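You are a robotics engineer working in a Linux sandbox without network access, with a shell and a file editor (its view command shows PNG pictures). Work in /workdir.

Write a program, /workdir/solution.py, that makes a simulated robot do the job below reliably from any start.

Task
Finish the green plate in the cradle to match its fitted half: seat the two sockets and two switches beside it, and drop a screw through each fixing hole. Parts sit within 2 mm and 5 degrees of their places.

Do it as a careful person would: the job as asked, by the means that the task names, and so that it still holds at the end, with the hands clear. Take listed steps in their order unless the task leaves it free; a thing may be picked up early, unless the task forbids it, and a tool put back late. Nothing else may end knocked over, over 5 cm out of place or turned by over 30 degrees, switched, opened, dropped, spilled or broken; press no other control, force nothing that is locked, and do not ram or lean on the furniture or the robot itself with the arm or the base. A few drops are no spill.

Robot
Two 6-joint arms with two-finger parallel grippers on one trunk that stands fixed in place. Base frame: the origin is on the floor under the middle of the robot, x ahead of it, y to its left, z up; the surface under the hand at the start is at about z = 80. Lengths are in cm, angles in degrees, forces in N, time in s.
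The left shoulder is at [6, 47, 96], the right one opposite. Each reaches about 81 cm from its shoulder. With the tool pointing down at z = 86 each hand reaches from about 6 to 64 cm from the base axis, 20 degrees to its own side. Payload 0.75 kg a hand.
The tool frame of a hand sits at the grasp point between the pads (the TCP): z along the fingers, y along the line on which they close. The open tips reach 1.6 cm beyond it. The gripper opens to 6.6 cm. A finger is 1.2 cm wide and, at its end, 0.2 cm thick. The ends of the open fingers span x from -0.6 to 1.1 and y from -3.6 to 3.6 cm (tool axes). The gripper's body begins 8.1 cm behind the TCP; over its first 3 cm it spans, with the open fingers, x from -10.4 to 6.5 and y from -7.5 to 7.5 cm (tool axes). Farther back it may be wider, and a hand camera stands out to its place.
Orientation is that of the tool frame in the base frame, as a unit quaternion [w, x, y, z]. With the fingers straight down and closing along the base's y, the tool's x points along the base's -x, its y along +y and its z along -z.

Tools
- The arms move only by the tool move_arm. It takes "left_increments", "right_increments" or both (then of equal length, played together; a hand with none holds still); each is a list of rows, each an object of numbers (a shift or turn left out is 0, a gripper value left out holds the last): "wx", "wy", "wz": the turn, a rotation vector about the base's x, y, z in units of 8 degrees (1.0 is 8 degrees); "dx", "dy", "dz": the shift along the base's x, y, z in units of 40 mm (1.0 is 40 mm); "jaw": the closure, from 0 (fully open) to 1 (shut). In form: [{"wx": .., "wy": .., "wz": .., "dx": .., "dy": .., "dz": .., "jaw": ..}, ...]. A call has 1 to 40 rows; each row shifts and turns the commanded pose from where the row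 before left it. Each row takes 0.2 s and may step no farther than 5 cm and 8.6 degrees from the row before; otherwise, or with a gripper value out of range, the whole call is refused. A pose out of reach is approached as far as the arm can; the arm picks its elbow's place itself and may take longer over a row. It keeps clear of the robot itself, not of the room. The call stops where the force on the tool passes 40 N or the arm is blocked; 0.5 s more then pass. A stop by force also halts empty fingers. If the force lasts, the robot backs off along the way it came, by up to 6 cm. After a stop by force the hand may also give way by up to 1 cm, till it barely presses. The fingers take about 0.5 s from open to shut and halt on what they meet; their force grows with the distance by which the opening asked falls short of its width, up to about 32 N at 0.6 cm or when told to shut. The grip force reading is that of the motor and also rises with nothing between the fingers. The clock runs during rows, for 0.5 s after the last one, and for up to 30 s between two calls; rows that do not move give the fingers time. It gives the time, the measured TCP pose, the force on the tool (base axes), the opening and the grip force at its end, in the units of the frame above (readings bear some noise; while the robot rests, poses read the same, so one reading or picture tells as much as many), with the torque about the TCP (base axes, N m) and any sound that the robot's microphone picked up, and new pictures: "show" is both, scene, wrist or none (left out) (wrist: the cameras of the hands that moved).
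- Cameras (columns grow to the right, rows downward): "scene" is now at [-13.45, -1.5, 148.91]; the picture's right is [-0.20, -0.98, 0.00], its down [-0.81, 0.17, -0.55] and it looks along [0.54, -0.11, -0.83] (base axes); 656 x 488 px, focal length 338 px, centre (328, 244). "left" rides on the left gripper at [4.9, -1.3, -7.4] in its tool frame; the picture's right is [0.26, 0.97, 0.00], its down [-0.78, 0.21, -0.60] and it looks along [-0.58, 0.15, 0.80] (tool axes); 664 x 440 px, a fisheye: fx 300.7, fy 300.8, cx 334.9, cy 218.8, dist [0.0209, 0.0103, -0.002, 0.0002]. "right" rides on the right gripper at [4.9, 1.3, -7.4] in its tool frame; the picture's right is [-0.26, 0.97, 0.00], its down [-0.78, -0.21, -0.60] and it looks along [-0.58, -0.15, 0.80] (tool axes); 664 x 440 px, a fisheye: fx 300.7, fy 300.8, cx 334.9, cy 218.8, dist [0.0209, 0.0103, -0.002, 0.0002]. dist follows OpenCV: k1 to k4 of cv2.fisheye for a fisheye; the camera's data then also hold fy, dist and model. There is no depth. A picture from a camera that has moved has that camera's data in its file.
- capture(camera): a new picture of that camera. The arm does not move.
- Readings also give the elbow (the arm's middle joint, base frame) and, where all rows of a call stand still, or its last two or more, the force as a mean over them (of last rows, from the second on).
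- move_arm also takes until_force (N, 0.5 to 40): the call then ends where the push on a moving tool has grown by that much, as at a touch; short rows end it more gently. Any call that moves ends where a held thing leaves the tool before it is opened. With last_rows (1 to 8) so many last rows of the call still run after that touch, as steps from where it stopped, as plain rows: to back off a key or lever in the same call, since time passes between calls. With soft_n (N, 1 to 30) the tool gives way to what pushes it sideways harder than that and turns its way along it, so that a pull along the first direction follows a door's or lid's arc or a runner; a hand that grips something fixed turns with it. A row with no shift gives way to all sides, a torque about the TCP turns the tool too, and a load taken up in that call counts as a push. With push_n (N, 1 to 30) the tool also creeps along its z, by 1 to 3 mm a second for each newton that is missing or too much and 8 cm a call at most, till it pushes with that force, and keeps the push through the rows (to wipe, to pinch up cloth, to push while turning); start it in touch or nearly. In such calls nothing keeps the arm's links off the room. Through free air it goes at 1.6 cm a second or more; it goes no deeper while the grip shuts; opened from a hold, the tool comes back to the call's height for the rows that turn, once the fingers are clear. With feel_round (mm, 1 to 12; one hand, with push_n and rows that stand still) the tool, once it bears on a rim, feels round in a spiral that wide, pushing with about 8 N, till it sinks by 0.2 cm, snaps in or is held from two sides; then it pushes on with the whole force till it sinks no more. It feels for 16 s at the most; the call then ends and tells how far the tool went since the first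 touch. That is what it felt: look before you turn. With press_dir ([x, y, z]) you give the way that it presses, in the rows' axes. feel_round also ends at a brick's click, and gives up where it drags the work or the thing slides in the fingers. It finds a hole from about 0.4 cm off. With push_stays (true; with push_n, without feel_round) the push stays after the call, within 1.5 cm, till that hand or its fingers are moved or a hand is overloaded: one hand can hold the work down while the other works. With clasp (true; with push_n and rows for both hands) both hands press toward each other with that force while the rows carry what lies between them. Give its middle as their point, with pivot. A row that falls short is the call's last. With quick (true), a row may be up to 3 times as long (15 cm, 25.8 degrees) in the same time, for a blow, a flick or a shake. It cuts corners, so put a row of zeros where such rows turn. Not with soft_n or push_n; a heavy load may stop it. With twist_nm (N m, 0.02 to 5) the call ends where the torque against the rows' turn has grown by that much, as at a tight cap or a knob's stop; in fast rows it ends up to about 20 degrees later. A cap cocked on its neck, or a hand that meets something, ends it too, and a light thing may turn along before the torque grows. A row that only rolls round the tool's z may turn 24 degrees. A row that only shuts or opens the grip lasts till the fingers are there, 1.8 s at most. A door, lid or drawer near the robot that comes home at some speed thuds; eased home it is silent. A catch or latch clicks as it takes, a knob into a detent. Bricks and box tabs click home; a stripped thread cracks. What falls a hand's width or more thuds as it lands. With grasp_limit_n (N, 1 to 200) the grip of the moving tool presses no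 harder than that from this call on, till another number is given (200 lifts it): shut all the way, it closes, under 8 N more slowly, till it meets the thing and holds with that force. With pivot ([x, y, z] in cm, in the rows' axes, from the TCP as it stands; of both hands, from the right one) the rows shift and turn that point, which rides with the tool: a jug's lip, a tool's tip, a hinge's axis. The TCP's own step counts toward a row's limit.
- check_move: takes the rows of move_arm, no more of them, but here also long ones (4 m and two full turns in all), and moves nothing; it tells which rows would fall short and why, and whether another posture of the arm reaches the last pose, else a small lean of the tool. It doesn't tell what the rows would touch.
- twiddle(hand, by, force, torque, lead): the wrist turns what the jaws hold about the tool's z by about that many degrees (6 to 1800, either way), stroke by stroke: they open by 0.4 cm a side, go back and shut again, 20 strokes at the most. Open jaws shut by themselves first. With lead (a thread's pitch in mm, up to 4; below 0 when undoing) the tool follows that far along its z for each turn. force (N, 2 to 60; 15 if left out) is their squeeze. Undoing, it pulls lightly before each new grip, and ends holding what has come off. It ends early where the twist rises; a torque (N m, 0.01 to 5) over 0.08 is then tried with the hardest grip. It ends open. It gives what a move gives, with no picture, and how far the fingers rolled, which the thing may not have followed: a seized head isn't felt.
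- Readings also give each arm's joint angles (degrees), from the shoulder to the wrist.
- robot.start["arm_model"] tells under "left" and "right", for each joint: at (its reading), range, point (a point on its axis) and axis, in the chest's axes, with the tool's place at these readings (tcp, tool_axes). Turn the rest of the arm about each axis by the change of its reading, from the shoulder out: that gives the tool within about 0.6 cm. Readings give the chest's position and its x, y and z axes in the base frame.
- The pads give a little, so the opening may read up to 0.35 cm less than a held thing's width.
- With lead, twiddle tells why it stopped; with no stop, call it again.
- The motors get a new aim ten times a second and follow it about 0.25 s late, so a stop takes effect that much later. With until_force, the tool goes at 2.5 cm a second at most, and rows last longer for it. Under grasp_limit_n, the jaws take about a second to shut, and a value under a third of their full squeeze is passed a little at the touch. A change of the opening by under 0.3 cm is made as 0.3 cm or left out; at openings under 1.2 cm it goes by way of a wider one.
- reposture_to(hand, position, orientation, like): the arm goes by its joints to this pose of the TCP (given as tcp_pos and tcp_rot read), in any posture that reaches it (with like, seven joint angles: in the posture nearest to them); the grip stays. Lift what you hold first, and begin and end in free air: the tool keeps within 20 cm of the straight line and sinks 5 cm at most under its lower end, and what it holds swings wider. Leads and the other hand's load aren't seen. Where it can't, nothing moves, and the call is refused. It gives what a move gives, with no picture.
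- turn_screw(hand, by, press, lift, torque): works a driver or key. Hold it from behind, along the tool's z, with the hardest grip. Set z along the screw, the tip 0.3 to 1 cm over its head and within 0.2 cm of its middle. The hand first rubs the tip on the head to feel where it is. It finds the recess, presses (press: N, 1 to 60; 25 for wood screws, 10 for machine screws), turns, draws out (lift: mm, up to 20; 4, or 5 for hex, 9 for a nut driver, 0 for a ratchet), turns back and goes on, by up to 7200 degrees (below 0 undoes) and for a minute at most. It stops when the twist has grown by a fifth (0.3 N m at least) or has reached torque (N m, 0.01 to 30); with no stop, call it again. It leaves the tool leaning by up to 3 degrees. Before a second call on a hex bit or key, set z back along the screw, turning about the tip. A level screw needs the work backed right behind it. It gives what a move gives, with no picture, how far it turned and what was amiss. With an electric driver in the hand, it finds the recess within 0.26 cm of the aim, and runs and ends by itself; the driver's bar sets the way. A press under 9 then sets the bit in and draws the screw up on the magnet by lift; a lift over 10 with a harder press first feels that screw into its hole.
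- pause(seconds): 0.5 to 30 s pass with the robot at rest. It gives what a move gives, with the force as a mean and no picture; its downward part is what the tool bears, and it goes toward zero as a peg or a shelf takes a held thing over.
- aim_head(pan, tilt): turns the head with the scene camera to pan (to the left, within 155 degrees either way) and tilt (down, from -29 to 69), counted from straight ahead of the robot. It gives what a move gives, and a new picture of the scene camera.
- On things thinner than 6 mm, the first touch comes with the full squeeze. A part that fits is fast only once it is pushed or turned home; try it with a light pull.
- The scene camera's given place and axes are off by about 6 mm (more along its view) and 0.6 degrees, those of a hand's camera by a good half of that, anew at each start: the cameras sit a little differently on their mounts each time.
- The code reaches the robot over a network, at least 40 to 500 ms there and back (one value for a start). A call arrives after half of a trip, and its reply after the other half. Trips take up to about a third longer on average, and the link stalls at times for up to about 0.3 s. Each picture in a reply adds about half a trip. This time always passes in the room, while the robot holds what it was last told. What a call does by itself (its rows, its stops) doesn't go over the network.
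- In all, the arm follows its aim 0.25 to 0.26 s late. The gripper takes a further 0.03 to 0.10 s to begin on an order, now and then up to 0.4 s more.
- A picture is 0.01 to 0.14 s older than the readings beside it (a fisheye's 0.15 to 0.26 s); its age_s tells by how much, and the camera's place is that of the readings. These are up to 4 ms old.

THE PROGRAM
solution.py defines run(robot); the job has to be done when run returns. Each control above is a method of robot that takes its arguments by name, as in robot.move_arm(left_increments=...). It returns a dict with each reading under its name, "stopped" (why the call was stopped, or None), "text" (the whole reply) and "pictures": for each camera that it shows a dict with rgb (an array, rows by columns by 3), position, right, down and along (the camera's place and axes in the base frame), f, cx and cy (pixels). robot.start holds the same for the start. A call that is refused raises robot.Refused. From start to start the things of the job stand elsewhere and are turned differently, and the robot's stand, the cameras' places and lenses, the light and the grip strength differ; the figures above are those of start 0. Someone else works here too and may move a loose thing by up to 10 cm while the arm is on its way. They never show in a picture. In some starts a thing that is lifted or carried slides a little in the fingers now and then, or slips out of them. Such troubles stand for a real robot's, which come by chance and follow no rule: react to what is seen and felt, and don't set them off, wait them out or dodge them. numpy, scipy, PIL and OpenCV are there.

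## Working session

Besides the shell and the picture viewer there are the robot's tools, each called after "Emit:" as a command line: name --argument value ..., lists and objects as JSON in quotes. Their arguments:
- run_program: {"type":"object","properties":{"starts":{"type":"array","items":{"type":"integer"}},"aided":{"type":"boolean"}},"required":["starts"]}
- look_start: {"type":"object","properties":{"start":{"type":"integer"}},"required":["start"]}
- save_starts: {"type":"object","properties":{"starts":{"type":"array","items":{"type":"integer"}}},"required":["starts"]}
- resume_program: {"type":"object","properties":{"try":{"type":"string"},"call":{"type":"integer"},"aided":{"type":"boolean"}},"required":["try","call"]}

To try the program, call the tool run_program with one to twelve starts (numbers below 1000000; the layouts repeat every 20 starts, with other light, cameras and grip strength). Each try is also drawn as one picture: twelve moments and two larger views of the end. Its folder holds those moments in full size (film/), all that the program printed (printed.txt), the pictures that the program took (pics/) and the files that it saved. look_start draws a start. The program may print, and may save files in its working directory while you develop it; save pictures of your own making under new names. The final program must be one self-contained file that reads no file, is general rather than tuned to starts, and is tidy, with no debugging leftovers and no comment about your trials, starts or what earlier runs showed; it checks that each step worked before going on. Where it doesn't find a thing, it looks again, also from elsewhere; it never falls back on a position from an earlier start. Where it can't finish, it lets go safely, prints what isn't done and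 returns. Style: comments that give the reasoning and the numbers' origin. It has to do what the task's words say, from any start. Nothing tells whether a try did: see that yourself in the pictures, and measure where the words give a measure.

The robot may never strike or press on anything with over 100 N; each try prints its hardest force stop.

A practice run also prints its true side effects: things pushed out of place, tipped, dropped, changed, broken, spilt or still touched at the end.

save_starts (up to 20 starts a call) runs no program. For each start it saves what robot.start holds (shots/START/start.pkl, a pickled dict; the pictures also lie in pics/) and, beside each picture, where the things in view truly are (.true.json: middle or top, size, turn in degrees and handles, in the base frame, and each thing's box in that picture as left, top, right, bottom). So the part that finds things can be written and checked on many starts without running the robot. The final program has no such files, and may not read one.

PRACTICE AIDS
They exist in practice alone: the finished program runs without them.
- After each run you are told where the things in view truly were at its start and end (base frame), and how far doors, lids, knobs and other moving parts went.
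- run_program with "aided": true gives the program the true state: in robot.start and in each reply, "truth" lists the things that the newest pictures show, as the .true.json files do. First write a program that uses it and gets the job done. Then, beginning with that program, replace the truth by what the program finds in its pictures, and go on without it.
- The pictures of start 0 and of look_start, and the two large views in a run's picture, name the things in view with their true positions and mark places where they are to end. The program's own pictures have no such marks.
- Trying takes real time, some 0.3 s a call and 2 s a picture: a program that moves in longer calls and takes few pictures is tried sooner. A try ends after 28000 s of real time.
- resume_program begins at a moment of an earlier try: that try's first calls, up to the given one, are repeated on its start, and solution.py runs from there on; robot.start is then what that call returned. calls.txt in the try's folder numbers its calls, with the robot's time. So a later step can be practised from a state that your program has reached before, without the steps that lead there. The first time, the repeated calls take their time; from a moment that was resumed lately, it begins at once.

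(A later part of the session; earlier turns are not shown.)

```bash
cd /workdir && cat src/c_cloth.py src/d_edges.py
```

```text
# ---------------------------------------------------------------- the cloth as a map

def cloth_pattern(view):
    """A picture's stripe pattern and where it shows cloth.

    The pattern is a ratio of colours, so shadows and exposure drop out; all stripes come
    out higher than the magenta ground. Cloth is what is coloured, not dark like the
    fingers, not green like the plate, and near some magenta.
    """
    r, g, b = cv2.split(blur(view.rgb, 0.7))
    total = r + g + b + 20
    high, low = np.maximum.reduce([r, g, b]), np.minimum.reduce([r, g, b])
    other = (high < 0.33 * view.level) | (high - low < 0.15 * high) | (g - np.maximum(r, b) > 0.13 * total)
    other = cv2.morphologyEx(other.astype(np.uint8), cv2.MORPH_OPEN, disc(2))
    near = cv2.distanceTransform((~view.magenta).astype(np.uint8), cv2.DIST_L2, 3) < 14
    return (0.7 * g - r) / total, (near & ~grown(other, 4)).astype(np.float32)


def search_blocks(a, a_ok, b, b_ok, size, reach):
    """Where blocks of a lie in b, by correlation: their centres and their shifts."""
    def detail(image, ok):
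        return (image - blur(image * ok, 8) / (blur(ok, 8) + 1e-3)) * ok
    a, b = detail(a, a_ok), np.pad(detail(b, b_ok), reach)
    centres, shifts = [], []
    for v in range(0, a.shape[0] - size + 1, size // 2):
        for u in range(0, a.shape[1] - size + 1, size // 2):
            block = np.s_[v:v + size, u:u + size]
            if a_ok[block].mean() < 0.6 or b_ok[block].mean() < 0.4 or a[block].std() < 0.012:
                continue
            score = cv2.matchTemplate(b[v:v + size + 2 * reach, u:u + size + 2 * reach],
                                      a[block], cv2.TM_CCOEFF_NORMED)
            _, best, _, at = cv2.minMaxLoc(score)
            if best > 0.6:
                centres.append((u + size / 2, v + size / 2))
                shifts.append(np.subtract(at, reach))
    return np.reshape(centres, (-1, 2)).astype(float), np.reshape(shifts, (-1, 2)).astype(float)


def flow_blocks(a, b, ok, size, sigma):
    """The same for shifts of about a pixel, from the gradients. Each block has its own
    gain and offset, and comes with a 2 x 2 weight, as a stripe tells little along itself."""
    cover = blur(ok, sigma)
    a, b = blur(a * ok, sigma) / (cover + 1e-4), blur(b * ok, sigma) / (cover + 1e-4)
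    rows, columns = a.shape[0] // size, a.shape[1] // size

    def blocks(image):
        image = image[:rows * size, :columns * size].reshape(rows, size, columns, size)
        return image.transpose(0, 2, 1, 3).reshape(rows * columns, -1)
    w = blocks((cover > 0.9).astype(np.float32))
    keep = w.mean(1) > 0.4
    w = w[keep]
    count = w.sum(1)
    layers = [a, b, cv2.Scharr(b, -1, 1, 0) / 32, cv2.Scharr(b, -1, 0, 1) / 32]
    layers = np.stack([blocks(layer)[keep] for layer in layers], 1)
    layers = (layers - (layers * w[:, None]).sum(2, keepdims=True) / count[:, None, None]) * w[:, None]
    M = (layers @ layers.transpose(0, 2, 1)).astype(float) / count[:, None, None]
    x = np.linalg.solve(M[:, 1:, 1:] + 1e-7 * np.eye(3), M[:, 1:, :1])[..., 0]
    left = M[:, 0, 0] - (x * M[:, 1:, 0]).sum(1)
    good = (x[:, 0] > 0.25) & (x[:, 0] < 4) & (left < 0.2 * M[:, 0, 0]) & (M[:, 0, 0] > 0.012 ** 2)
    x, M, left = x[good], M[good], left[good]
    weight = M[:, 2:, 2:] * (x[:, 0] ** 2 / (left + 0.01 * M[:, 0, 0]))[:, None, None] * 4
    v, u = np.divmod(np.flatnonzero(keep)[good], columns)
    return np.c_[u, v] * size + (size - 1) / 2, x[:, 1:] / x[:, :1], weight


def softened(errors, weights, scale):
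    """Weights lowered for matches that lie far off (Cauchy), and the matches' misfits."""
    misfit = np.einsum("ni,nij,nj->n", errors, weights, errors)
    return weights / (1 + misfit / scale ** 2)[:, None, None], misfit


def resect(view, uv, points, weights, guess, scales):
    """Moves the view's camera till the world points fall on their pixels. The guess
    holds it loosely (1 cm, 3 degrees) where the points leave it free."""
    prior = np.diag([1, 1, 1, 400, 400, 400.0])
    for scale in scales:
        errors = uv - view.project(points)
        J = -view.gain(points) @ motion_matrix(points - view.eye)
        W, misfit = softened(errors, weights, scale)
        JW = J.transpose(0, 2, 1) @ W
        H = (JW @ J).sum(0) + prior
        pull = (JW @ errors[..., None]).sum(0)[:, 0] + prior @ between(view.T, guess)
        view.T = nudged(view.T, np.linalg.solve(H, pull))
    return misfit


class Cloth:
    """A map of the tablecloth, made anew in each run from the hands' own pictures.

    Matching a picture with it gives the camera's true pose, which the readings do not.
    """
    CELL = 0.06                      # about a pixel of the survey pictures
    CORNER = np.array([10.0, -85.0])  # covers all that the two hands reach
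    SHAPE = (2400, 1150)

    def __init__(self):
        self.views = []
        self.clear()

    def clear(self):
        self.sum = np.zeros(self.SHAPE, np.float32)
        self.weight = np.zeros(self.SHAPE, np.float32)

    def paint(self, view):
        """Blends a picture in; near, steep views count most, and the rims fade out."""
        reach = 1.5 * (view.eye[2] - TABLE)
        low = np.maximum((view.eye[:2] - reach - self.CORNER) / self.CELL, 0).astype(int)
        high = np.minimum((view.eye[:2] + reach - self.CORNER) / self.CELL, self.SHAPE[::-1]).astype(int)
        xy = np.dstack(np.meshgrid(*map(np.arange, low, high))) * self.CELL + self.CORNER
        points = np.dstack([xy, np.full(xy.shape[:2], TABLE)])
        uv = view.project(points)
        inside = np.pad(view.is_cloth[1:-1, 1:-1].astype(np.uint8), 1)
        fade = np.minimum(cv2.distanceTransform(inside, cv2.DIST_L2, 3) / 15, 1) ** 2
        distance = np.linalg.norm(points - view.eye, axis=-1)
        height = view.eye[2] - TABLE
        weight = sample(fade, uv) * (20 * height / distance ** 2) ** 4
        weight *= np.clip((1.8 - distance / height) / 0.2, 0, 1)
        window = np.s_[low[1]:high[1], low[0]:high[0]]
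        self.sum[window] += weight * sample(view.pattern, uv)
        self.weight[window] += weight

    def add(self, view):
        self.views.append(view)
        self.paint(view)

    def inland(self, points):
        """How far inside the magenta part of the map these points lie; below 0 outside it."""
        magenta = cv2.erode(np.uint8(self.sum < -0.3 * self.weight), disc(2))
        hull = cv2.convexHull(cv2.findNonZero(magenta))
        return [self.CELL * cv2.pointPolygonTest(hull, tuple((p[:2] - self.CORNER) / self.CELL), True) for p in points]

    def expected(self, view, step):
        """The map as this view should see it, and where that is known."""
        ground = view.ground(step)
        at = (ground[..., :2] - self.CORNER) / self.CELL
        weight = sample(self.weight, at)
        steep = np.linalg.norm(ground - view.eye, axis=-1) < 3.5 * (view.eye[2] - TABLE)
        return sample(self.sum, at) / (weight + 1e-9), ((weight > 1e-3) & steep).astype(np.float32)

    def locate(self, view, reach, needed):
        """Corrects view.T, which may be `reach` pixels off. Tells whether that is sure."""
        guess = view.T
        half, half_ok = blur(view.pattern, 0.8)[::2, ::2], view.is_cloth[::2, ::2]
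        for pixels in ([reach // 2] if reach > 12 else []) + [6]:
            at, shift = search_blocks(half, half_ok, *self.expected(view, 2), 32, pixels)
            if len(at) < 6:
                view.T = guess
                return False
            uv, points = 2 * at, view.on_level(2 * (at + shift), TABLE)
            agree = self.consensus(view, uv, points)
            resect(view, uv[agree], points[agree], np.tile(np.eye(2) / 9, (agree.sum(), 1, 1)), guess, (9, 2, 1))
        for step, size, sigma in ((2, 16, 1.5), (2, 16, 0.8), (1, 28, 1.3)):
            seen, known = self.expected(view, step)
            a, ok = (half, half_ok) if step == 2 else (view.pattern, view.is_cloth)
            at, shift, weights = flow_blocks(a, seen, ok * known, size, sigma)
            if len(at) < 10:
                view.T = guess
                return False
            points = view.on_level(step * (at + shift), TABLE)
            misfit = resect(view, step * at, points, weights / step ** 2, guess, (4, 2, 1.5))
        view.blocks, view.share = int((misfit < 4).sum()), (misfit < 4).mean()  #DEV
        if (misfit < 4).sum() < max(10, needed * len(misfit)):
            view.T = guess
            return False
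        return True

    @staticmethod
    def consensus(view, uv, points):
        """The largest set of matches that one small move of the camera explains (RANSAC)."""
        errors = uv - view.project(points)
        J = -view.gain(points) @ motion_matrix(points - view.eye)
        picks = np.random.default_rng(0).integers(len(uv), size=(400, 3))
        A, e = J[picks].reshape(-1, 6, 6), errors[picks].reshape(-1, 6, 1)
        At = A.transpose(0, 2, 1)
        moves = np.linalg.solve(At @ A + 4 * np.diag([1, 1, 1, 400, 400, 400]), At @ e)[..., 0]
        off = np.linalg.norm(np.einsum("nij,mj->mni", J, moves) - errors, axis=-1)
        return off[np.argmin(np.minimum(off, 6).sum(1))] < 6

    def adjust(self):
        """Fits all the map's pictures to each other (bundle adjustment), which takes out
        the drift and slant that adding them one by one leaves."""
        views = self.views
        for sigma in (1.5, 0.8):
            pairs = []
            for i, a in enumerate(views):
                ground = a.ground(2)
                half = blur(a.pattern, 0.8)[::2, ::2]
                for j, b in enumerate(views):
                    if i == j or np.linalg.norm(a.eye - b.eye) > 32:
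                        continue
                    uv = b.project(ground)
                    ok = a.is_cloth[::2, ::2] * (sample(b.is_cloth, uv) > 0.99)
                    for view in (a, b):
                        ok = ok * (np.linalg.norm(ground - view.eye, axis=-1) < 2 * (view.eye[2] - TABLE))
                    at, shift, weights = flow_blocks(half, sample(blur(b.pattern, 0.8), uv), ok, 16, sigma)
                    if len(at) > 5:
                        pairs.append((i, j, 2 * at, b.project(a.on_level(2 * (at + shift), TABLE)), weights / 4))
            for scale in (4, 2, 1.5, 1.5):
                H, pull = np.zeros((6 * len(views),) * 2), np.zeros(6 * len(views))
                for i, view in enumerate(views):
                    own = np.arange(6 * i, 6 * i + 6)
                    H[own, own] = [1, 1, 1, 100, 100, 100]
                    pull[own] = H[own, own] * between(view.T, view.read)
                for i, j, uv, uv_other, weights in pairs:
                    a, b = views[i], views[j]
                    points = b.on_level(uv_other, TABLE)
                    errors, gain, ray = uv - a.project(points), a.gain(points), points - b.eye
                    slide = np.eye(3) - (ray / ray[:, 2:])[:, :, None] * Z
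                    J = np.concatenate([-gain @ motion_matrix(points - a.eye),
                                        gain @ slide @ motion_matrix(ray)], 2)
                    JW = J.transpose(0, 2, 1) @ softened(errors, weights, scale)[0]
                    both = np.r_[6 * i:6 * i + 6, 6 * j:6 * j + 6]
                    H[np.ix_(both, both)] += (JW @ J).sum(0)
                    pull[both] += (JW @ errors[..., None]).sum(0)[:, 0]
                for view, move in zip(views, np.linalg.solve(H, pull).reshape(-1, 6)):
                    view.T = nudged(view.T, move)

    def repaint(self):
        self.clear()
        for view in self.views:
            self.paint(view)


# ---------------------------------------------------------------- fitting outlines
# An outline is an array n x 3 x 3: for each of n points its place, its tangent and
# the direction in which the picture gets darker across it.

def segment(a, b, darker, spacing, trim=0.0):
    a, b = np.array(a, float), np.array(b, float)
    length, along = np.linalg.norm(b - a), unit(b - a)
    steps = np.linspace(trim, length - trim, max(2, int(length / spacing)))
    return np.array([[a + s * along, along, darker] for s in steps])


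def rectangle(centre, length, width, spacing, trim, sign=1):
    """A level rectangle, bright inside (sign 1) or dark inside (sign -1)."""
    x, y = X * length / 2, Y * width / 2
    return np.concatenate([segment(centre + u - v, centre + u + v, sign * unit(u), spacing, trim)
                           for u, v in ((x, y), (-x, y), (y, x), (-y, x))])


def hole(centre, diameter, count=12):
    out = [turn(Z, 360 * k / count) @ X for k in range(count)]
    return np.array([[centre + o * diameter / 2, np.cross(Z, o), -o] for o in out])


def placed(T, outline):
    outline = outline @ T[:3, :3].T
    outline[:, 0] += T[:3, 3]
    return outline


def find_edges(view, image, outline, reach, contrast, free=None):
    """Seeks each point's edge within `reach` pixels across it.

    Gives the edge's pixel, the direction of the search, whether the point could be seen
    (`free` marks such pixels) and whether an edge was there.
    """
    points = outline[:, 0]
    uv = view.project(points)
    along = unit(view.project(points + 0.01 * outline[:, 1]) - uv + 1e-12)
    across = np.c_[-along[:, 1], along[:, 0]]
    across *= np.sign(((view.project(points + 0.01 * outline[:, 2]) - uv) * across).sum(1))[:, None]
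    steps = np.arange(-reach - 1, reach + 1.01, 0.5)
    lines = uv[:, None] + steps[None, :, None] * across[:, None]
    profile = sample(image, lines)
    fall = (profile[:, :-4] + profile[:, 1:-3] - profile[:, 3:-1] - profile[:, 4:]) / 3
    steps = steps[2:-2]
    free = np.ones(image.shape, np.float32) if free is None else free
    clear = sample(free, lines)[:, 2:-2] > 0.99
    best = np.argmax(fall * clear * (1 - 0.3 * (steps / reach) ** 2), 1)
    k, rows = np.clip(best, 1, len(steps) - 2), np.arange(len(uv))
    a, b, c = fall[rows, k - 1], fall[rows, k], fall[rows, k + 1]
    offset = steps[k] + 0.25 * np.clip((c - a) / np.maximum(2 * b - a - c, 1e-9), -1, 1)
    seen = clear[:, len(steps) // 2]
    found = seen & (best == k) & (b > contrast) & clear[rows, k - 1] & clear[rows, k + 1]
    return uv + offset[:, None] * across, across, seen, found


def fit_outlines(T, sightings, prior, reaches, guess=None):
    """Moves the pose T till its outlines lie on the pictures' edges.

    sightings(T) lists (view, image, outline, contrast, free). `prior` is the 6 x 6 weight
    that ties T to the guess. Gives the pose, the share of the visible points that lie
    within a pixel of an edge, and the number of those.
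    """
    guess = T if guess is None else guess
    for reach in reaches:
        matches, visible = [], 0
        for view, image, outline, contrast, free in sightings(T):
            uv, across, seen, found = find_edges(view, image, placed(T, outline), reach, contrast, free)
            matches.append((view, outline[found, 0], uv[found], across[found]))
            visible += seen.sum()
        for scale in (reach / 2, reach / 4, reach / 6):
            errors, J = [], []
            for view, model, uv, across in matches:
                points = apply(T, model)
                errors.append(((uv - view.project(points)) * across).sum(1))
                J.append((across[:, None] @ view.gain(points) @ motion_matrix(points - T[:3, 3]))[:, 0])
            errors, J = np.concatenate(errors), np.concatenate(J)
            JW = J.T / (1 + (errors / max(scale, 0.5)) ** 2)
            T = nudged(T, np.linalg.solve(JW @ J + prior, JW @ errors + prior @ between(T, guess)))
    on_edge = int((np.abs(errors) < 1).sum())
    return T, on_edge / max(visible, 1), on_edge


def stiffness(shift, degrees):
    """The prior of a pose that is known to these amounts (each one number or three)."""
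    return np.diag(np.r_[np.ones(3) * shift, np.radians(np.ones(3) * degrees)] ** -2.0)
```

```bash
cd /workdir && cat src/e_models.py src/g_chain.py
```

```text
# ---------------------------------------------------------------- the things' shapes
# All sizes are measured on the things, in close pictures. The plate's frame lies in the
# middle of its top, x across it and y toward the fitted half. A part's frame lies in the
# middle of its face, x along it; seated, its axes are the plate's.

PLATE_TOP = TABLE + 2.85
PLATE_SIZE = (7.8, 30.3)
SLOTS = [("socket", -2.33), ("switch", -5.85), ("switch", -8.11), ("socket", -11.63)]
CUT_OUT = {"socket": (3.574, 3.27), "switch": (3.574, 1.275)}
PART_LENGTH = 5.6
PART_WIDTH = {"socket": 4.5, "switch": 2.2}
PART_TOP = TABLE + 2.05          # a loose part stands on its terminals
FLANGE = 0.5
FACE = PLATE_TOP + FLANGE        # of a seated part
FIXING = 2.3                     # the fixing holes lie this far from a part's middle
SOCKET_HOLES = [(1.154, 0, 0.71), (-0.197, 0.922, 0.46), (-0.197, -0.922, 0.46),
                (-1.098, 0.84, 0.46), (-1.098, -0.84, 0.46)]     # x, y, diameter; earth first
CRADLE = np.array([[-5.4, -16.8, -2.85], [5.4, 16.8, 0.2]])      # box round it, in the plate's frame
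ROW = np.array([[-2.8, -13.9, 0], [2.8, 13.9, FLANGE]])          # and round the seated parts
BLOCK_TOP = TABLE + 1.8
BLOCK = np.array([[-2.7, -5.45, -1.8], [2.7, 5.45, 0]])


def finger_outline(opening, eye):
    """The fingers' sharp edges that stand against the background, in the hand frame."""
    pieces = []
    for s in (1, -1):
        def inner(d):
            return np.array([-0.49 - 0.359 * d, s * (opening / 2 + 0.102 * d), -d])

        def outer(d):
            return np.array([0.49 + 0.198 * d, s * (opening / 2 + 0.206 + 0.448 * d), -d])
        pieces.append(segment(outer(0.2), outer(2.3), -s * Y, 0.08))
        if opening > 2 and s * eye[1] < opening / 2 - 0.5:
            pieces.append(segment(inner(0), inner(0) + 0.98 * X, -Z, 0.05, 0.12))
            pieces.append(segment(inner(0.3), inner(3.5), s * Y, 0.1))
    return np.concatenate(pieces)


def hull_mask(lens, corners):
    """The pixels that a convex body covers, given its corners in the camera's frame."""
    flat = corners[:, :2] / np.maximum(corners[:, 2:], 0.05)
    ring = cv2.convexHull(np.float32(flat))[:, 0]
    ring = unit(np.c_[ring, np.ones(len(ring))])
    rim = np.concatenate([np.linspace(a, b, 12) for a, b in zip(ring, np.roll(ring, -1, 0))])
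    return cv2.fillPoly(np.zeros(lens.pixels.shape[:2], np.uint8), [np.int32(lens.project(rim).round())], 1) > 0


def finger_mask(lens, mount, opening):
    """The pixels that the fingers cover: each is a wedge on a block."""
    mask = False
    for s in (1, -1):
        wedge = [(x, y, -d) for d in (0, 7.2) for x in (-0.49 - 0.359 * d, 0.49 + 0.198 * d)
                 for y in (0.102 * d, 0.206 + 0.448 * d)]
        block = [(x, y, -d) for x in (-1.8, 1.8) for y, d in ((0.6, 7.9), (1.6, 4.5), (3.5, 5.0), (4.0, 7.9))]
        for body in (wedge, block):
            mask = mask | hull_mask(lens, apply(inv(mount), (np.array(body) + opening / 2 * Y) * [1, s, 1]))
    return mask


def fit_mount(mount, views):
    """The camera's pose in the hand frame, from how the fingers show at several openings."""
    frames = []
    for view in views:
        frame = copy.copy(view)
        frame.T = np.eye(4)
        frames.append((frame, 60 * np.log(view.high + 20)))

    def sightings(T):
        return [(frame, image, finger_outline(frame.opening, inv(T)[:3, 3]), 12, None) for frame, image in frames]
    T, share, _ = fit_outlines(inv(mount), sightings, stiffness(0.5, 0.1), (24, 16, 8, 4, 2))
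    print("mount", share, between(mount, inv(T)).round(3))  #DEV
    return inv(T) if share > 0.5 else mount


def plate_sightings(view, T, empty):
    """The plate's rim, and the cut-outs and holes of the slots that are still empty."""
    rim = rectangle(np.zeros(3), *PLATE_SIZE, 0.25, 1.0)
    found = [(view, view.green, rim, 10, view.free)]
    for kind, y in empty:
        inner = [rectangle(y * Y, *CUT_OUT[kind], 0.15, 0.2, -1)] + [hole((x, y, 0), 0.39, 8) for x in (FIXING, -FIXING)]
        found.append((view, view.rgb[..., 1], np.concatenate(inner), 10, view.free))
    return found


def part_holes(kind):
    return [(FIXING, 0, 0.32), (-FIXING, 0, 0.32)] + SOCKET_HOLES * (kind == "socket")


def darkness(view, points):
    """How much darker than its surroundings the picture is at each point: near 1 in a hole."""
    return sample(view.pits, view.project(points))


def part_sightings(view, T, kind):
    """A part's holes and the rim of its face. The rim is rounded, so the edge that shows
    moves round it with the line of sight; a side that faces the camera ends in a second edge."""
    eye, bevel = apply(inv(T), view.eye), 0.08
    half = np.array([PART_LENGTH, PART_WIDTH[kind], 0]) / 2
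    face = [hole((x, y, 0), size) for x, y, size in part_holes(kind)]
    sides = []
    for out in (X, -X, Y, -Y):
        along = np.cross(Z, out)
        centre = out * (half - bevel) - bevel * Z
        grazed = unit(np.cross(along, eye - centre))
        top = centre + bevel * (grazed if grazed[2] > 0 else unit(out - grazed[2] * Z))
        face.append(segment(top - along * half, top + along * half, out, 0.15, 0.25))
        if grazed[2] < -0.3:
            bottom = centre - (FLANGE - 2 * bevel) * Z + bevel * grazed
            sides.append(segment(bottom - along * half, bottom + along * half, grazed, 0.3, 0.25))
    found = [(view, view.low, np.concatenate(face), 10, view.free)]
    return found + [(view, 100 * view.low / (view.high + 10), outline, 8, view.free) for outline in sides]


def fit_part(view, kind, T, prior, reaches=(8, 4, 2, 2)):
    return fit_outlines(T, lambda T: part_sightings(view, T, kind), prior, reaches)


def part_box(kind):
    half = np.array([PART_LENGTH, PART_WIDTH[kind]]) / 2
    return np.array([[*-half, TABLE - PART_TOP], [*half, 0.35 * (kind == "switch")]])


def grid_points(centre, half, cell, z):
    """A level grid of world points; its columns run along x and its rows along y."""
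    steps = np.arange(-round(half / cell), round(half / cell) + 1) * cell
    x, y = np.meshgrid(centre[0] + steps, centre[1] + steps)
    return np.dstack([x, y, np.full(x.shape, z)])


def within(points, centre, length, width):
    return (np.abs(points[..., :2] - centre[:2]) < (length / 2, width / 2)).all(-1)


def laid_out(views, layers, points):
    """The pictures' layers at these world points, as a mean in which near views count most."""
    total, weight = 0, 1e-9
    for view in views:
        uv = view.project(points)
        seen = (sample(view.free, uv) * (((points - view.eye) / 20) ** 2).sum(-1) ** -2)[..., None]
        total = total + seen * np.dstack([sample(np.float32(layer), uv) for layer in layers(view)])
        weight = weight + seen
    return np.float32(total / weight)


def find_shape(views, layers, stencil, size, centre, reach, z, yaws, cell, least):
    """Lays the pictures' layers out on the level z and slides and turns a stencil over them.
    Gives the matches that score at least so much of 1, best first, as (score, pose)."""
    points = grid_points(centre, reach + size, cell, z)
    image = laid_out(views, layers, points)
    best, best_yaw = -np.inf, 0
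    for yaw in yaws:
        weights = np.float32(np.dstack(stencil(grid_points((0, 0), size, cell, 0) @ turn(Z, yaw))))
        scores = cv2.matchTemplate(image, weights, cv2.TM_CCORR) / weights.clip(0).sum()
        best, best_yaw = np.maximum(best, scores), np.where(scores > best, yaw, best_yaw)
    rim = len(weights) // 2
    return [(best[v, u], pose(turn(Z, best_yaw[v, u]), points[v + rim, u + rim]))
            for v, u in peaks(best, least, int(0.6 * rim))]


def find_plate(views, centre, reach, yaws, cell, empty=SLOTS):
    """The green plate, told from other green things by its size and its white half."""
    def layers(view):
        return view.green > 0.22 * view.high + 3, view.white

    def stencil(points):
        plate, fitted = within(points, 0 * Y, *PLATE_SIZE), within(points, 7 * Y, PART_LENGTH, 13.8)
        cut = np.any([within(points, y * Y, *CUT_OUT[kind]) for kind, y in SLOTS], 0)
        for kind, y in set(SLOTS) - set(empty):
            fitted |= within(points, y * Y, PART_LENGTH, PART_WIDTH[kind])
        around = within(points, 0 * Y, *np.add(PLATE_SIZE, 3))
        green = plate & ~fitted & ~cut
        return green - 0.5 * (around & ~green), fitted - 0.5 * (around & ~fitted)
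    found = find_shape(views, layers, stencil, 17, centre, reach, PLATE_TOP, yaws, cell, 0.5)
    print("plate", [(round(s, 2), T[:2, 3]) for s, T in found])  #DEV
    return found[0][1] if found else None


def find_block(views, plate, centre, reach, cell):
    """The wooden block that holds screws: a brown patch of its size with cloth all round."""
    def layers(view):
        r, g, b = cv2.split(blur(view.rgb, 0.7))
        return (r > 1.1 * g) & (r < 1.9 * g) & (g > 1.1 * b), view.magenta

    def stencil(points):
        top, around = (within(points, 0 * Y, *(2 * BLOCK[1, :2] + rim)) for rim in (0, 2))
        return top - 0.5 * (around & ~top), -1.0 * top
    found = find_shape(views, layers, stencil, 7, centre, reach, BLOCK_TOP, yaw_of(plate) + np.arange(-90, 90, 6), cell, 0.55)
    print("block", [(round(s, 2), (inv(plate) @ T)[:2, 3]) for s, T in found])  #DEV
    return found[0][1] if found else None


def box_corners(T, box):
    return apply(T, [(x, y, z) for x in box[:, 0] for y in box[:, 1] for z in box[:, 2]])


def box_distance(points, T, box):
    local = apply(inv(T), points)
    return np.linalg.norm(local - np.clip(local, *box), axis=-1)


def hand_points(opening):
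    """Points on the fingers and on the front of the gripper's body, in the hand frame."""
    fingers = [(x, s * (opening / 2 + y), -d) for s in (1, -1) for d in (0, 0.5, 1, 1.5, 2.2, 3, 4, 5)
               for x in (-0.49 - 0.359 * d, 0, 0.49 + 0.198 * d) for y in (0.102 * d, 0.206 + 0.448 * d)]
    body = [(x, y, -9.65) for x in np.linspace(-10.7, 6.3, 9) for y in np.linspace(-7.5, 7.5, 9)]
    return np.array(fingers), np.array(body)


# ---------------------------------------------------------------- the arms

def aimed(yaw, tilt=0.0):
    """The hand's axes. At 0, 0 the fingers point down and close along y, with the camera on
    the near side. A tilt turns them about that closing line; above 0 the camera rises."""
    return turn(Z, yaw) @ turn(Y, tilt) @ np.diag([-1.0, 1, -1])


def bearing(v):
    return np.degrees(np.arctan2(v[1], v[0]))


class Chain:
    """An arm's kinematics, from the joints to the hand frame: the tool's axes, with the
    origin midway between the ends of the fingertips."""
    USED = [0, 1, 3, 4, 5, 6]                     # the model's third joint is a blank
    TIPS = pose(None, (0.27, 0, 1.55))            # the hand frame in the tool frame

    def __init__(self, start, side):
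        model = start["arm_model"][side]
        chest = pose(np.array(start["chest axes"]).T, start["chest position"])
        self.rest = np.radians(np.array(model["at"])[self.USED])
        self.low, self.high = np.radians(np.array(model["range"])[self.USED]).T
        self.points = apply(chest, np.array(model["point"])[self.USED])
        self.axes = unit(np.array(model["axis"])[self.USED] @ chest[:3, :3].T)
        axes = Rotation.from_matrix(np.array(model["tool_axes"]).T).as_matrix()
        self.hand = chest @ pose(axes, model["tcp"]) @ self.TIPS
        self.shoulder = self.points[1]

    def links(self, q):
        """The hand's pose, and a point and the direction of each joint's axis."""
        T, points, axes = np.eye(4), [], []
        for point, axis, change in zip(self.points, self.axes, q - self.rest):
            points.append(T[:3, :3] @ point + T[:3, 3])
            axes.append(T[:3, :3] @ axis)
            R = cv2.Rodrigues(axis * change)[0]
            T = T @ pose(R, point - R @ point)
        return T @ self.hand, np.array(points), np.array(axes)

    def forward(self, q):
        return self.links(q)[0]

    def jacobian(self, q):
        T, points, axes = self.links(q)
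        return T, np.vstack([np.cross(axes, T[:3, 3] - points).T, axes.T])

    def loads(self, q):
        """Gravity's torque on each joint, with upper arm, forearm and hand weighing 1 each."""
        T, points, axes = self.links(q)
        load = np.zeros(6)
        for a, b, borne in ((points[1], points[2], 2), (points[2], points[4], 3), (points[4], T[:3, 3], 6)):
            load[:borne] += (np.cross((a + b) / 2 - points[:borne], -Z) * axes[:borne]).sum(1)
        return load

    def seed(self, goal):
        """The usual elbow-up posture, with the waist and the last joint turned to the goal."""
        q = np.radians([0.0, 15, 95, 0, 70, 0])
        for k in (0, 5):
            T, points, axes = self.links(q)
            a, b = (M[:3, 1] if k else M[:3, 3] - points[0] for M in (T, goal))
            q[k] = np.radians((bearing(b) - bearing(a) + 180) % 360 - 180) * np.sign(axes[k, 2])
        return np.clip(q, self.low, self.high)

    def inverse(self, goal, q):
        """The joints near q that give this hand pose, or None."""
        weight = np.array([1, 1, 1, 20, 20, 20.0])
        for _ in range(25):
            T, J = self.jacobian(q)
            error, J = between(T, goal) * weight, J * weight[:, None]
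            if np.abs(error).max() < 1e-3:
                return q
            step = np.linalg.solve(J.T @ J + 0.2 * np.eye(6), J.T @ error)
            q = np.clip(q + step * min(1, 0.4 / np.abs(step).max()), self.low, self.high)
        return None
```

```bash
cd /workdir && cat src/h_arm.py src/k_scene.py
```

```text
class Trouble(Exception):
    """A step did not work; the caller looks again and retries, or gives up."""


class Lag:
    """By how much the joints rest short of their command, learnt from every move (Kalman).

    Its five causes, six numbers each: the offset of the robot's aim from ours, sag under
    load, friction, the growth of friction with load, and a remainder that goes with the place.
    """
    # Means and spreads are those of slow ramps of each joint in both ways (cm and degrees).
    FRICTION = np.radians([0.33, 0.3, 0.3, 0.1, 0.1, 0.3])
    GROWTH = np.radians([0, 0.004, 0.003, 0, 0, 0])
    SPREAD = np.r_[0.5, 0.5, 0.5, np.radians([1, 1, 1] + [0, 0.01, 0.02, 0.05, 0.05, 0] + [0.12] * 6
                                            + [0, 0.003, 0.003, 0.01, 0.01, 0] + [0.15] * 6)]
    DRIFT = np.r_[0.003, 0.003, 0.003, np.radians([0.03] * 3), np.zeros(24)]
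    JERK = np.radians([0.1, 0.13, 0.16, 0.15, 0.15, 0.2])

    def __init__(self, chain):
        self.chain = chain
        self.causes = np.r_[np.zeros(12), self.FRICTION, self.GROWTH, np.zeros(6)]
        self.doubt = np.diag(self.SPREAD ** 2)

    def terms(self, q, way):
        load = self.chain.loads(q)
        weight = np.array([1, 1, 1, 20, 20, 20.0])
        J = self.chain.jacobian(q)[1] * weight[:, None]
        back = np.linalg.solve(J.T @ J + np.eye(6), J.T * weight)
        return np.hstack([back, np.diag(load), np.diag(way), np.diag(way * np.abs(load)), np.eye(6)])

    def command(self, q, way=np.zeros(6)):
        """The command at which the joints slide through q in this way (1, -1), or rest (0)."""
        return q + self.terms(q, way) @ self.causes

    def learn(self, q, way, command, travelled):
        kept = np.r_[np.ones(24), np.full(6, np.exp(-travelled / 0.4))]
        self.causes = self.causes * kept
        self.doubt = self.doubt * np.outer(kept, kept) + np.diag(self.SPREAD ** 2 * (1 - kept ** 2) + self.DRIFT ** 2)
        H = self.terms(q, way)
        noise = self.JERK + (way == 0) * 2 * self.FRICTION
        gain = self.doubt @ H.T @ np.linalg.inv(H @ self.doubt @ H.T + np.diag(noise ** 2))
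        self.causes = self.causes + gain @ (command - q - H @ self.causes)
        self.doubt = self.doubt - gain @ H @ self.doubt


class Arm:
    """One arm: where its hand truly is, and how to get it somewhere in spite of friction."""
    WIDE = 6.6
    # Corners of the gripper's body in the hand frame, from the robot's description.
    BODY = np.array([[x, y, -9.65] for x in (-10.7, 6.3) for y in (-7.5, 7.5)])

    def __init__(self, robot, side):
        self.robot, self.side = robot, side
        self.chain = Chain(robot.start, side)
        self.lag = Lag(self.chain)
        self.command = self.chain.rest.copy()
        self.jaw = 0.0
        self.holds = None
        self.take(robot.start)
        picture = robot.start["pictures"][side]
        self.lens = Lens(picture)
        self.mount = inv(self.chain.forward(self.q)) @ View(picture, self.lens).read
        self.sightings = []                  # readings and true camera pose of located pictures
        self.errors = np.zeros(self.error_terms(self.q).shape[1])
        self.rest_error = np.zeros(6)

    def take(self, reply):
        """Notes a reply. The joints read to 0.1 degree only; the TCP's reading refines them."""
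        q = np.radians(np.array(reply[self.side + "_joint angles"])[Chain.USED])
        w, *xyz = reply[self.side + "_tcp_rot"]
        hand = pose(Rotation.from_quat([*xyz, w]).as_matrix(), reply[self.side + "_tcp_pos"]) @ Chain.TIPS
        T, J = self.chain.jacobian(q)
        weight = np.array([150, 150, 150, 1700, 1700, 1700.0])
        A = np.vstack([J * weight[:, None], 2000 * np.eye(6)])
        self.q = q + np.linalg.lstsq(A, np.r_[between(T, hand) * weight, np.zeros(6)], rcond=None)[0]
        self.opening = reply[self.side + "_opening"]

    # ------------------------------------------------------------ true pose

    def error_terms(self, q):
        """How the hand's true pose departs from its reading, per usual amount of each
        cause: joint zeros and scales, sag, the place of the base, the hand's own set."""
        T, J = self.chain.jacobian(q)
        base = np.vstack([motion_matrix((T[:3, 3] - self.chain.shoulder)[None])[0], np.eye(6)[3:]])
        return np.hstack([J * 0.05, J * np.sin(q) * 0.005, J * np.cos(q) * 0.005,
                          J * self.chain.loads(q) * 0.001, base * [1, 1, 0.3, 0.003, 0.003, 0.02],
                          np.kron(np.eye(2), T[:3, :3]) * [0.1, 0.1, 0.1, 0.01, 0.01, 0.01]])

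    def note(self, q, camera):
        self.sightings.append((self.chain.forward(q), self.error_terms(q), camera))

    def learn(self):
        """Fits those causes to all located pictures (good to 0.2 mm and 0.1 degree). What is
        left in the newest is kept too, so that hand and target agree with that picture."""
        weight = np.array([50, 50, 50, 500, 500, 500.0])
        A = np.concatenate([terms * weight[:, None] for _, terms, _ in self.sightings])
        b = np.concatenate([between(read, camera @ inv(self.mount)) * weight
                            for read, _, camera in self.sightings])
        trust = np.ones(len(b))
        for _ in range(3):
            self.errors = np.linalg.solve(A.T * trust @ A + np.eye(A.shape[1]), A.T * trust @ b)
            trust = 1 / (1 + ((b - A @ self.errors) / 3) ** 2)
        self.rest_error = (b - A @ self.errors)[-6:] / weight

    def error(self, q):
        return self.error_terms(q) @ self.errors + self.rest_error

    def hand_at(self, q):
        return nudged(self.chain.forward(q), self.error(q))

    @property
    def hand(self):
        return self.hand_at(self.q)

    def solve(self, goal, q):
        """The joints near q at which the hand truly has this pose, or None."""
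        for _ in range(3):
            if q is not None:
                q = self.chain.inverse(nudged(goal, -self.error(q)), q)
        return q

    def posture(self, goal):
        """The joints for a pose that the arm takes with ease, else None: 8 degrees off the
        joints' ends, elbow and wrist bent, and the gripper's body off the arm's own foot."""
        q = self.solve(goal, self.chain.seed(goal))
        if q is None or min((q - self.chain.low).min(), (self.chain.high - q).min()) < np.radians(8):
            return None
        near = apply(goal, np.vstack([self.BODY, self.BODY * [1, 0, 1], self.BODY * [0, 1, 1]])) - self.chain.shoulder
        if q[2] < np.radians(38) or q[4] < np.radians(18) or abs(q[3]) > 1.6 or np.hypot(*near.T[:2]).min() < 12:
            return None
        return q

    # ------------------------------------------------------------ moving

    def send(self, commands, **options):
        """Plays joint commands as rows. The robot keeps its aim to 0.01 cm, so the rows are
        differences of rounded places; else the roundings would add up."""
        tcp = [self.chain.forward(q) @ inv(Chain.TIPS) for q in [self.command] + commands]
        rows = []
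        for A, B in zip(tcp, tcp[1:]):
            shift, spin = B[:3, 3].round(2) - A[:3, 3].round(2), np.degrees(between(A, B)[3:])
            parts = int(max(np.linalg.norm(shift) / 4.9, np.linalg.norm(spin) / 8.4)) + 1
            values = np.r_[shift / 4, spin / 8] / parts
            rows += [dict(zip(("dx", "dy", "dz", "wx", "wy", "wz"), values.tolist()), jaw=self.jaw)] * parts
        for k in range(0, len(rows), 40):
            reply = self.robot.move_arm(**{self.side + "_increments": rows[k:k + 40]}, **options)
            self.take(reply)
            if reply["stopped"]:
                self.command = self.q.copy()
                self.lag.doubt[:6, :6] += np.diag(Lag.SPREAD[:6] ** 2)
                raise Trouble(f"the {self.side} arm {reply['stopped'].split(';')[0]}")
        self.command = commands[-1]

    def follow(self, path, free=True):
        """Takes the joints along a path. Each is commanded ahead by its friction while it
        moves and left without strain at the end, so that it does not creep. Only a move
        through free air tells of the lag."""
        path = np.array([self.q, *path])
        steps = np.diff(path, axis=0)
        ways = np.sign(steps) * (np.abs(steps) > 1e-6) * (np.ptp(path, axis=0) > np.radians(0.08))
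        commands = [self.lag.command(q, way) for q, way in zip(path[1:], ways)]
        relaxed = self.lag.command(path[-1])
        self.send(commands + [commands[-1], relaxed])
        if free:
            run = np.zeros(6)
            for step in steps:
                run = np.where(step * run < 0, 0, run) + step
            run += self.q - path[-1]
            way = np.sign(run) * (np.abs(run) > np.radians(0.2))
            driven = np.where(way * ways[-1] > 0, commands[-1], relaxed)
            self.lag.learn(self.q, way, driven, np.abs(path[-1] - path[0]).max())

    def glide(self, postures, pace=3.0, free=True):
        """Passes through the postures at up to `pace` cm a row and eases into the last one:
        joints that arrive slowly come to rest nearest to where they should."""
        postures = np.array([self.q, *postures])
        poses = [self.chain.forward(q) for q in postures]
        moves = np.array([between(A, B) for A, B in zip(poses, poses[1:])])
        lengths = np.maximum(np.linalg.norm(moves[:, :3], axis=1), 25 * np.linalg.norm(moves[:, 3:], axis=1))
        marks = np.r_[0, np.cumsum(lengths + 1e-6)]
        stations, step = [0.0], 0.25
        while stations[-1] < marks[-1]:
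            step = min(pace, 2 * step, max(0.4 * (marks[-1] - stations[-1]), 0.1))
            stations.append(stations[-1] + step)
        self.follow(np.transpose([np.interp(stations[1:], marks, joint) for joint in postures.T]), free)

    def straight(self, goals, q):
        """Postures along straight lines from q through these poses."""
        postures, start = [], self.hand_at(q)
        for goal in goals:
            move = between(start, goal)
            count = int(np.linalg.norm(move * [1, 1, 1, 15, 15, 15]) / 1.5) + 1
            for k in range(count):
                q = self.solve(nudged(start, move * (k + 1) / count), q)
                if q is None:
                    raise Trouble(f"out of the {self.side} arm's reach")
                postures.append(q)
            start = goal
        return postures

    def line(self, *goals, pace=1.5, free=True):
        self.glide(self.straight(goals, self.q), pace, free)

    def settle(self, goal, tolerance, back, tries=6):
        """Goes to a pose till the fingertips are within the tolerance (hand axes) of it. A joint
        that has stopped does not start again by a hair, so every second try backs off first."""
        for k in range(tries):
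            self.line(*[shifted(goal, back)] * (k > 0 and k % 2 == 0), goal, pace=1.0)
            error = apply(inv(goal), self.hand[:3, 3])
            print("   settle", k, error.round(2))  #DEV
            if (np.abs(error) < tolerance).all():
                return True
        return False

    def travel(self, goal, floor):
        """Goes to a pose: up till the fingertips are at the floor height, across by the
        joints with the gripper's body over that height too, and down."""
        end = self.posture(goal)
        if end is None:
            raise Trouble(f"out of the {self.side} arm's reach")

        def lifted(T):
            lowest = min(apply(T, [3.3 * Y, -3.3 * Y])[:, 2].min(), apply(T, self.BODY)[:, 2].min())
            return shifted(T, Z * max(0, floor - lowest))
        up, down = self.straight([lifted(self.hand)], self.q), self.straight([lifted(goal)], end)[::-1]
        across = []
        for q in np.linspace(up[-1], down[0], int(np.abs(up[-1] - down[0]).max() / 0.1) + 2)[1:-1]:
            raised = self.solve(lifted(self.hand_at(q)), q)
            across.append(q if raised is None else raised)
        self.glide(up + across + down + [end])

    def set_jaw(self, opening):
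        """The fingers take this opening during the next move."""
        self.jaw = float(np.clip(1 - opening / self.WIDE, 0, 1))

    def grip(self, opening, rows=3, **options):
        self.set_jaw(opening)
        self.send([self.command] * rows, **options)

    def release(self, opening, rise=4):
        """Lets go without strain in the arm, which would else jump, and lifts the hand."""
        self.follow([self.q], free=False)
        self.grip(opening)
        self.holds = None
        self.line(shifted(self.hand, rise * Z))


# ---------------------------------------------------------------- the workplace

class Workplace:
    """The arms, the cameras and what is known of the table."""
    HIGH = TABLE + 9.0           # a travel height well over all that stands in reach
    # Places to look at, in the plate's frame: the plate, the strip before it, the table beyond its empty end.
    ROUND = [(-12, -14), (-14, -17), (-14, -24), (-13, -33), (-6, -35), (3, -33), (-6, -27), (3, -24),
             (-6, -19), (3, -14), (-2, -7), (-13, -5), (-2, 2), (-13, 6)]

    def __init__(self, robot):
        self.robot = robot
        self.left, self.right = Arm(robot, "left"), Arm(robot, "right")
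        self.scene_lens = Lens(robot.start["pictures"]["scene"])
        self.cloth = Cloth()
        self.plate = self.block = None
        self.scene = None                    # the head's newest picture
        self.empty = list(SLOTS)
        self.parts, self.screws = [], []     # the loose ones

    def obstacles(self, but=None):
        """The poses and boxes of all that stands on the table."""
        boxes = [(self.plate, CRADLE), (self.plate, ROW), (self.block, BLOCK)]
        boxes += [(thing.T, thing.box) for thing in self.parts + self.screws if thing is not but]
        return [(T, box) for T, box in boxes if T is not None]

    def floor(self, point):
        """The height of the surface under a point."""
        on_plate = apply(inv(self.plate), point)
        if within(on_plate, 0 * Z, *(2 * ROW[1, :2])):
            return FACE
        if within(on_plate, 0 * Z, *PLATE_SIZE):
            return PLATE_TOP
        if self.block is not None and within(apply(inv(self.block), point), 0 * Z, *(2 * BLOCK[1, :2] - 0.2)):
            return BLOCK_TOP
        return TABLE

    def clearance(self, T, opening, but=None, floor=TABLE):
        """The room that a hand at T has: the least of the fingers' distance from what rises over the floor
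        and the gripper body's from things and table, less 1 cm, as its shape is known only roughly."""
        fingers, body = (apply(T, points) for points in hand_points(opening))
        room = body[:, 2].min() - TABLE - 1
        for at, box in self.obstacles(but):
            room = min(room, box_distance(body, at, box).min() - 1)
            if box_corners(at, box)[:, 2].max() > floor + 0.25:
                room = min(room, box_distance(fingers, at, box).min())
        return room

    def free_spots(self, thing, arm):
        """Bare places on the cloth near a thing, where this arm can set it down and the right
        one take it upright (26 to 52 cm from a shoulder). The best come first."""
        spots = grid_points(self.plate[:3, 3], 40, 1.0, TABLE).reshape(-1, 3)
        ring = np.array([turn(Z, a) @ X * 3.5 for a in range(0, 360, 30)])
        bright = np.uint8(self.scene.magenta & (self.scene.high > 0.6 * self.scene.level))
        table = cv2.morphologyEx(cv2.morphologyEx(bright, cv2.MORPH_OPEN, disc(1)), cv2.MORPH_CLOSE, disc(15))
        room = np.min([box_distance(spots, T, box) for T, box in self.obstacles(thing)], 0)
        right, own = (np.linalg.norm((spots - one.chain.shoulder)[:, :2], axis=1) for one in (self.right, arm))
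        cost = (np.maximum(np.abs(right - 39) - 13, 0) + np.maximum(np.abs(own - 39) - 13, 0) + np.maximum(7 - room, 0)
                + 0.1 * np.linalg.norm(spots - thing.T[:3, 3], axis=1))
        good = sample(table, self.scene.project(spots[:, None] + ring)).all(1) & (room > 4.5) & (right < 57)
        if not good.any():
            raise Trouble("there is no room to set a thing down")
        return spots[good][np.argsort(cost[good])]

    def park(self, arm):
        """Takes a hand straight ahead of its shoulder, out of the other's way and the head's view."""
        goal = pose(aimed(0), arm.chain.shoulder + (26, 0, 3))
        if np.abs(between(arm.hand, goal) * [1, 1, 1, 20, 20, 20]).max() > 4:
            arm.travel(goal, self.HIGH)

    def overview(self, target):
        """A picture from the head, turned to the target. The plate, once known, sets it right."""
        way = target - self.robot.start["pictures"]["scene"]["position"]
        reply = self.robot.aim_head(pan=float(bearing(way)), tilt=float(min(angle(way, Z) - 90, 68)))
        self.scene = view = View(reply["pictures"]["scene"], self.scene_lens)
        if self.plate is not None:
            plate = find_plate([view], self.plate[:3, 3], 4, [yaw_of(self.plate)], 0.2, self.empty)
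            if plate is not None:
                view.T = shifted(view.T, (self.plate - plate)[:3, 3])
        return view

    def picture(self, arm):
        view = View(self.robot.capture(camera=arm.side)["pictures"][arm.side], arm.lens)
        view.q, view.opening = arm.q, arm.opening
        view.T, view.read = arm.hand @ arm.mount, arm.chain.forward(arm.q) @ arm.mount
        view.free = np.float32(~grown(finger_mask(arm.lens, arm.mount, arm.opening), 3)
                               & (arm.lens.all_rays[..., 2] > 0.5))
        view.pattern, view.is_cloth = cloth_pattern(view)
        self.mask_fixtures(view)
        return view

    def mask_fixtures(self, view):
        """Wood looks like the yellow stripes, but stands higher and would mislead the map."""
        view.is_cloth *= view.free
        for T, box in ((self.plate, CRADLE + [0 * Z, 0.6 * Z]), (self.block, BLOCK)):
            if T is not None:
                view.is_cloth *= ~grown(hull_mask(view.lens, box_corners(inv(view.T) @ T, box)), 6)

    def look(self, arm):
        """A picture with its camera's true pose, from which the arm learns its own."""
        view = self.picture(arm)
        view.located = self.cloth.locate(view, 24 if arm.sightings else 64, 0.55)
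        print("   look", self.robot.n, arm.side, view.located, getattr(view, "blocks", 0), round(getattr(view, "share", 0), 2), between(arm.hand, view.T @ inv(arm.mount))[:3].round(2))  #DEV
        if view.located:
            arm.note(view.q, view.T)
            arm.learn()
        return view

    def lookout(self, arm, target, distance, swing=0):
        """A hand pose whose camera has the target in the free part of its picture, as steeply
        from above as the arm's reach allows."""
        sight = turn(Y, -12) @ Z
        yaw = bearing(target - arm.chain.shoulder) + swing
        for tilt in (12, 24, 0, 36, -12, -24, -36):
            R = aimed(yaw, tilt)
            T = pose(R, target - R @ (distance * sight + arm.mount[:3, 3]))
            T[2, 3] = max(T[2, 3], PLATE_TOP + 3.5)
            if arm.posture(T) is not None:
                return T
        return None

    def cover(self, arm, target):
        """Extends the map to the target, in steps that overlap what is known of it. An arm that
        has not found itself on the map yet begins with a look at the known part."""
        for _ in range(6):
            middles = np.array([view.on_level([view.lens.centre * (1, 0.5)], TABLE)[0] for view in self.cloth.views])
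            way = (target - middles) * (1, 1, 0)
            k = np.argmin(np.linalg.norm(way, axis=1))
            distance = np.linalg.norm(way[k])
            if distance < 7 and arm.sightings:
                return
            steps = (min(distance, 11),) if arm.sightings else (0, 5, 10)
            poses = [self.lookout(arm, middles[k] + step * unit(way[k]), 20) for step in steps]
            poses = [T for T in poses if T is not None]
            if not poses:
                return
            arm.set_jaw(arm.WIDE)
            arm.travel(poses[0], self.HIGH - 1)
            view = self.look(arm)
            if not view.located:
                return
            self.cloth.add(view)

    def survey(self):
        """Finds the plate and the block and maps the cloth round them. Gives the pictures."""
        for arm in (self.left, self.right):
            self.park(arm)
            view = View(self.robot.start["pictures"][arm.side], arm.lens)
            view.opening = self.robot.start[arm.side + "_opening"]
            arm.mount = fit_mount(arm.mount, [view])
        for y in (-15, -45, 25):
            scene = self.overview(np.array([40, y, TABLE]))
            plate = find_plate([scene], (40, y), 35, np.arange(0, 360, 4), 0.4)
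            if plate is not None:
                break
        else:
            raise Trouble("the green plate is not in view")

        arm, views = self.right, []
        for k, spot in enumerate(self.ROUND):
            T = self.lookout(arm, apply(plate, (*spot, TABLE - PLATE_TOP)), 18)
            if T is None:
                continue
            arm.set_jaw((6.6, 5.5, 4.4)[k % 3])
            arm.travel(T, self.HIGH - 1)
            view = self.picture(arm)
            if not self.cloth.views or self.cloth.locate(view, 48, 0.35):
                self.cloth.add(view)
                if len(self.cloth.views) in (2, 3, 6):
                    self.settle_map(arm)
            views.append(view)
        arm.mount = fit_mount(arm.mount, views)
        views = list(self.cloth.views)
        print("located", len(views))  #DEV
        self.settle_map(arm)
        self.plate = find_plate(views, plate[:3, 3], 7, yaw_of(plate) + np.arange(-10, 11), 0.2)
        if self.plate is None:
            raise Trouble("the hand's camera does not find the plate")
        self.block = find_block(views, self.plate, apply(self.plate, -28 * Y), 14, 0.2)
        for view in views:
            self.mask_fixtures(view)
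        self.settle_map(arm)
        if self.block is not None:
            self.block = find_block(views, self.plate, self.block[:3, 3], 2, 0.08)
        return views

    def settle_map(self, arm):
        """Fits the map's pictures together, and the arm's errors to them. Pictures alone leave
        the scale open: it comes from the plate, once that is found."""
        views = self.cloth.views
        self.cloth.adjust()
        if self.plate is not None:
            self.fit_plate(views, (10, 6, 3))
            ratios, weights = [], []
            for view in views:
                T, share, count = fit_outlines(self.plate, lambda T: plate_sightings(view, T, self.empty),
                                               stiffness(2, 0.02), (4, 2, 2))
                ratios.append((view.eye[2] - T[2, 3] + PLATE_TOP - TABLE) / (view.eye[2] - TABLE))
                weights.append(1e-9 + (share > 0.6) * count ** 2 * np.linalg.norm(view.eye - apply(T, -6 * Y)) ** -8.0 * 20 ** 8)
            scale, middle = np.average(ratios, weights=weights), apply(self.plate, (TABLE - PLATE_TOP) * Z)
            print("scale", scale, np.round(ratios, 3), np.round(weights / np.sum(weights), 2))  #DEV
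            for view in views:
                view.T = shifted(view.T, (scale - 1) * (view.eye - middle))
            self.fit_plate(views, (4, 2))
        self.cloth.repaint()
        arm.sightings = []
        for view in views:
            arm.note(view.q, view.T)
        arm.learn()

    def fit_plate(self, views, reaches):
        T, share, count = fit_outlines(self.plate, lambda T: [s for v in views for s in plate_sightings(v, T, self.empty)],
                                       stiffness((1, 1, 1e-4), (1e-3, 1e-3, 5)), reaches)
        print("fit plate", between(self.plate, T).round(3), round(share, 2), count)  #DEV
        if share > 0.4:
            self.plate = T
        return share > 0.4
```

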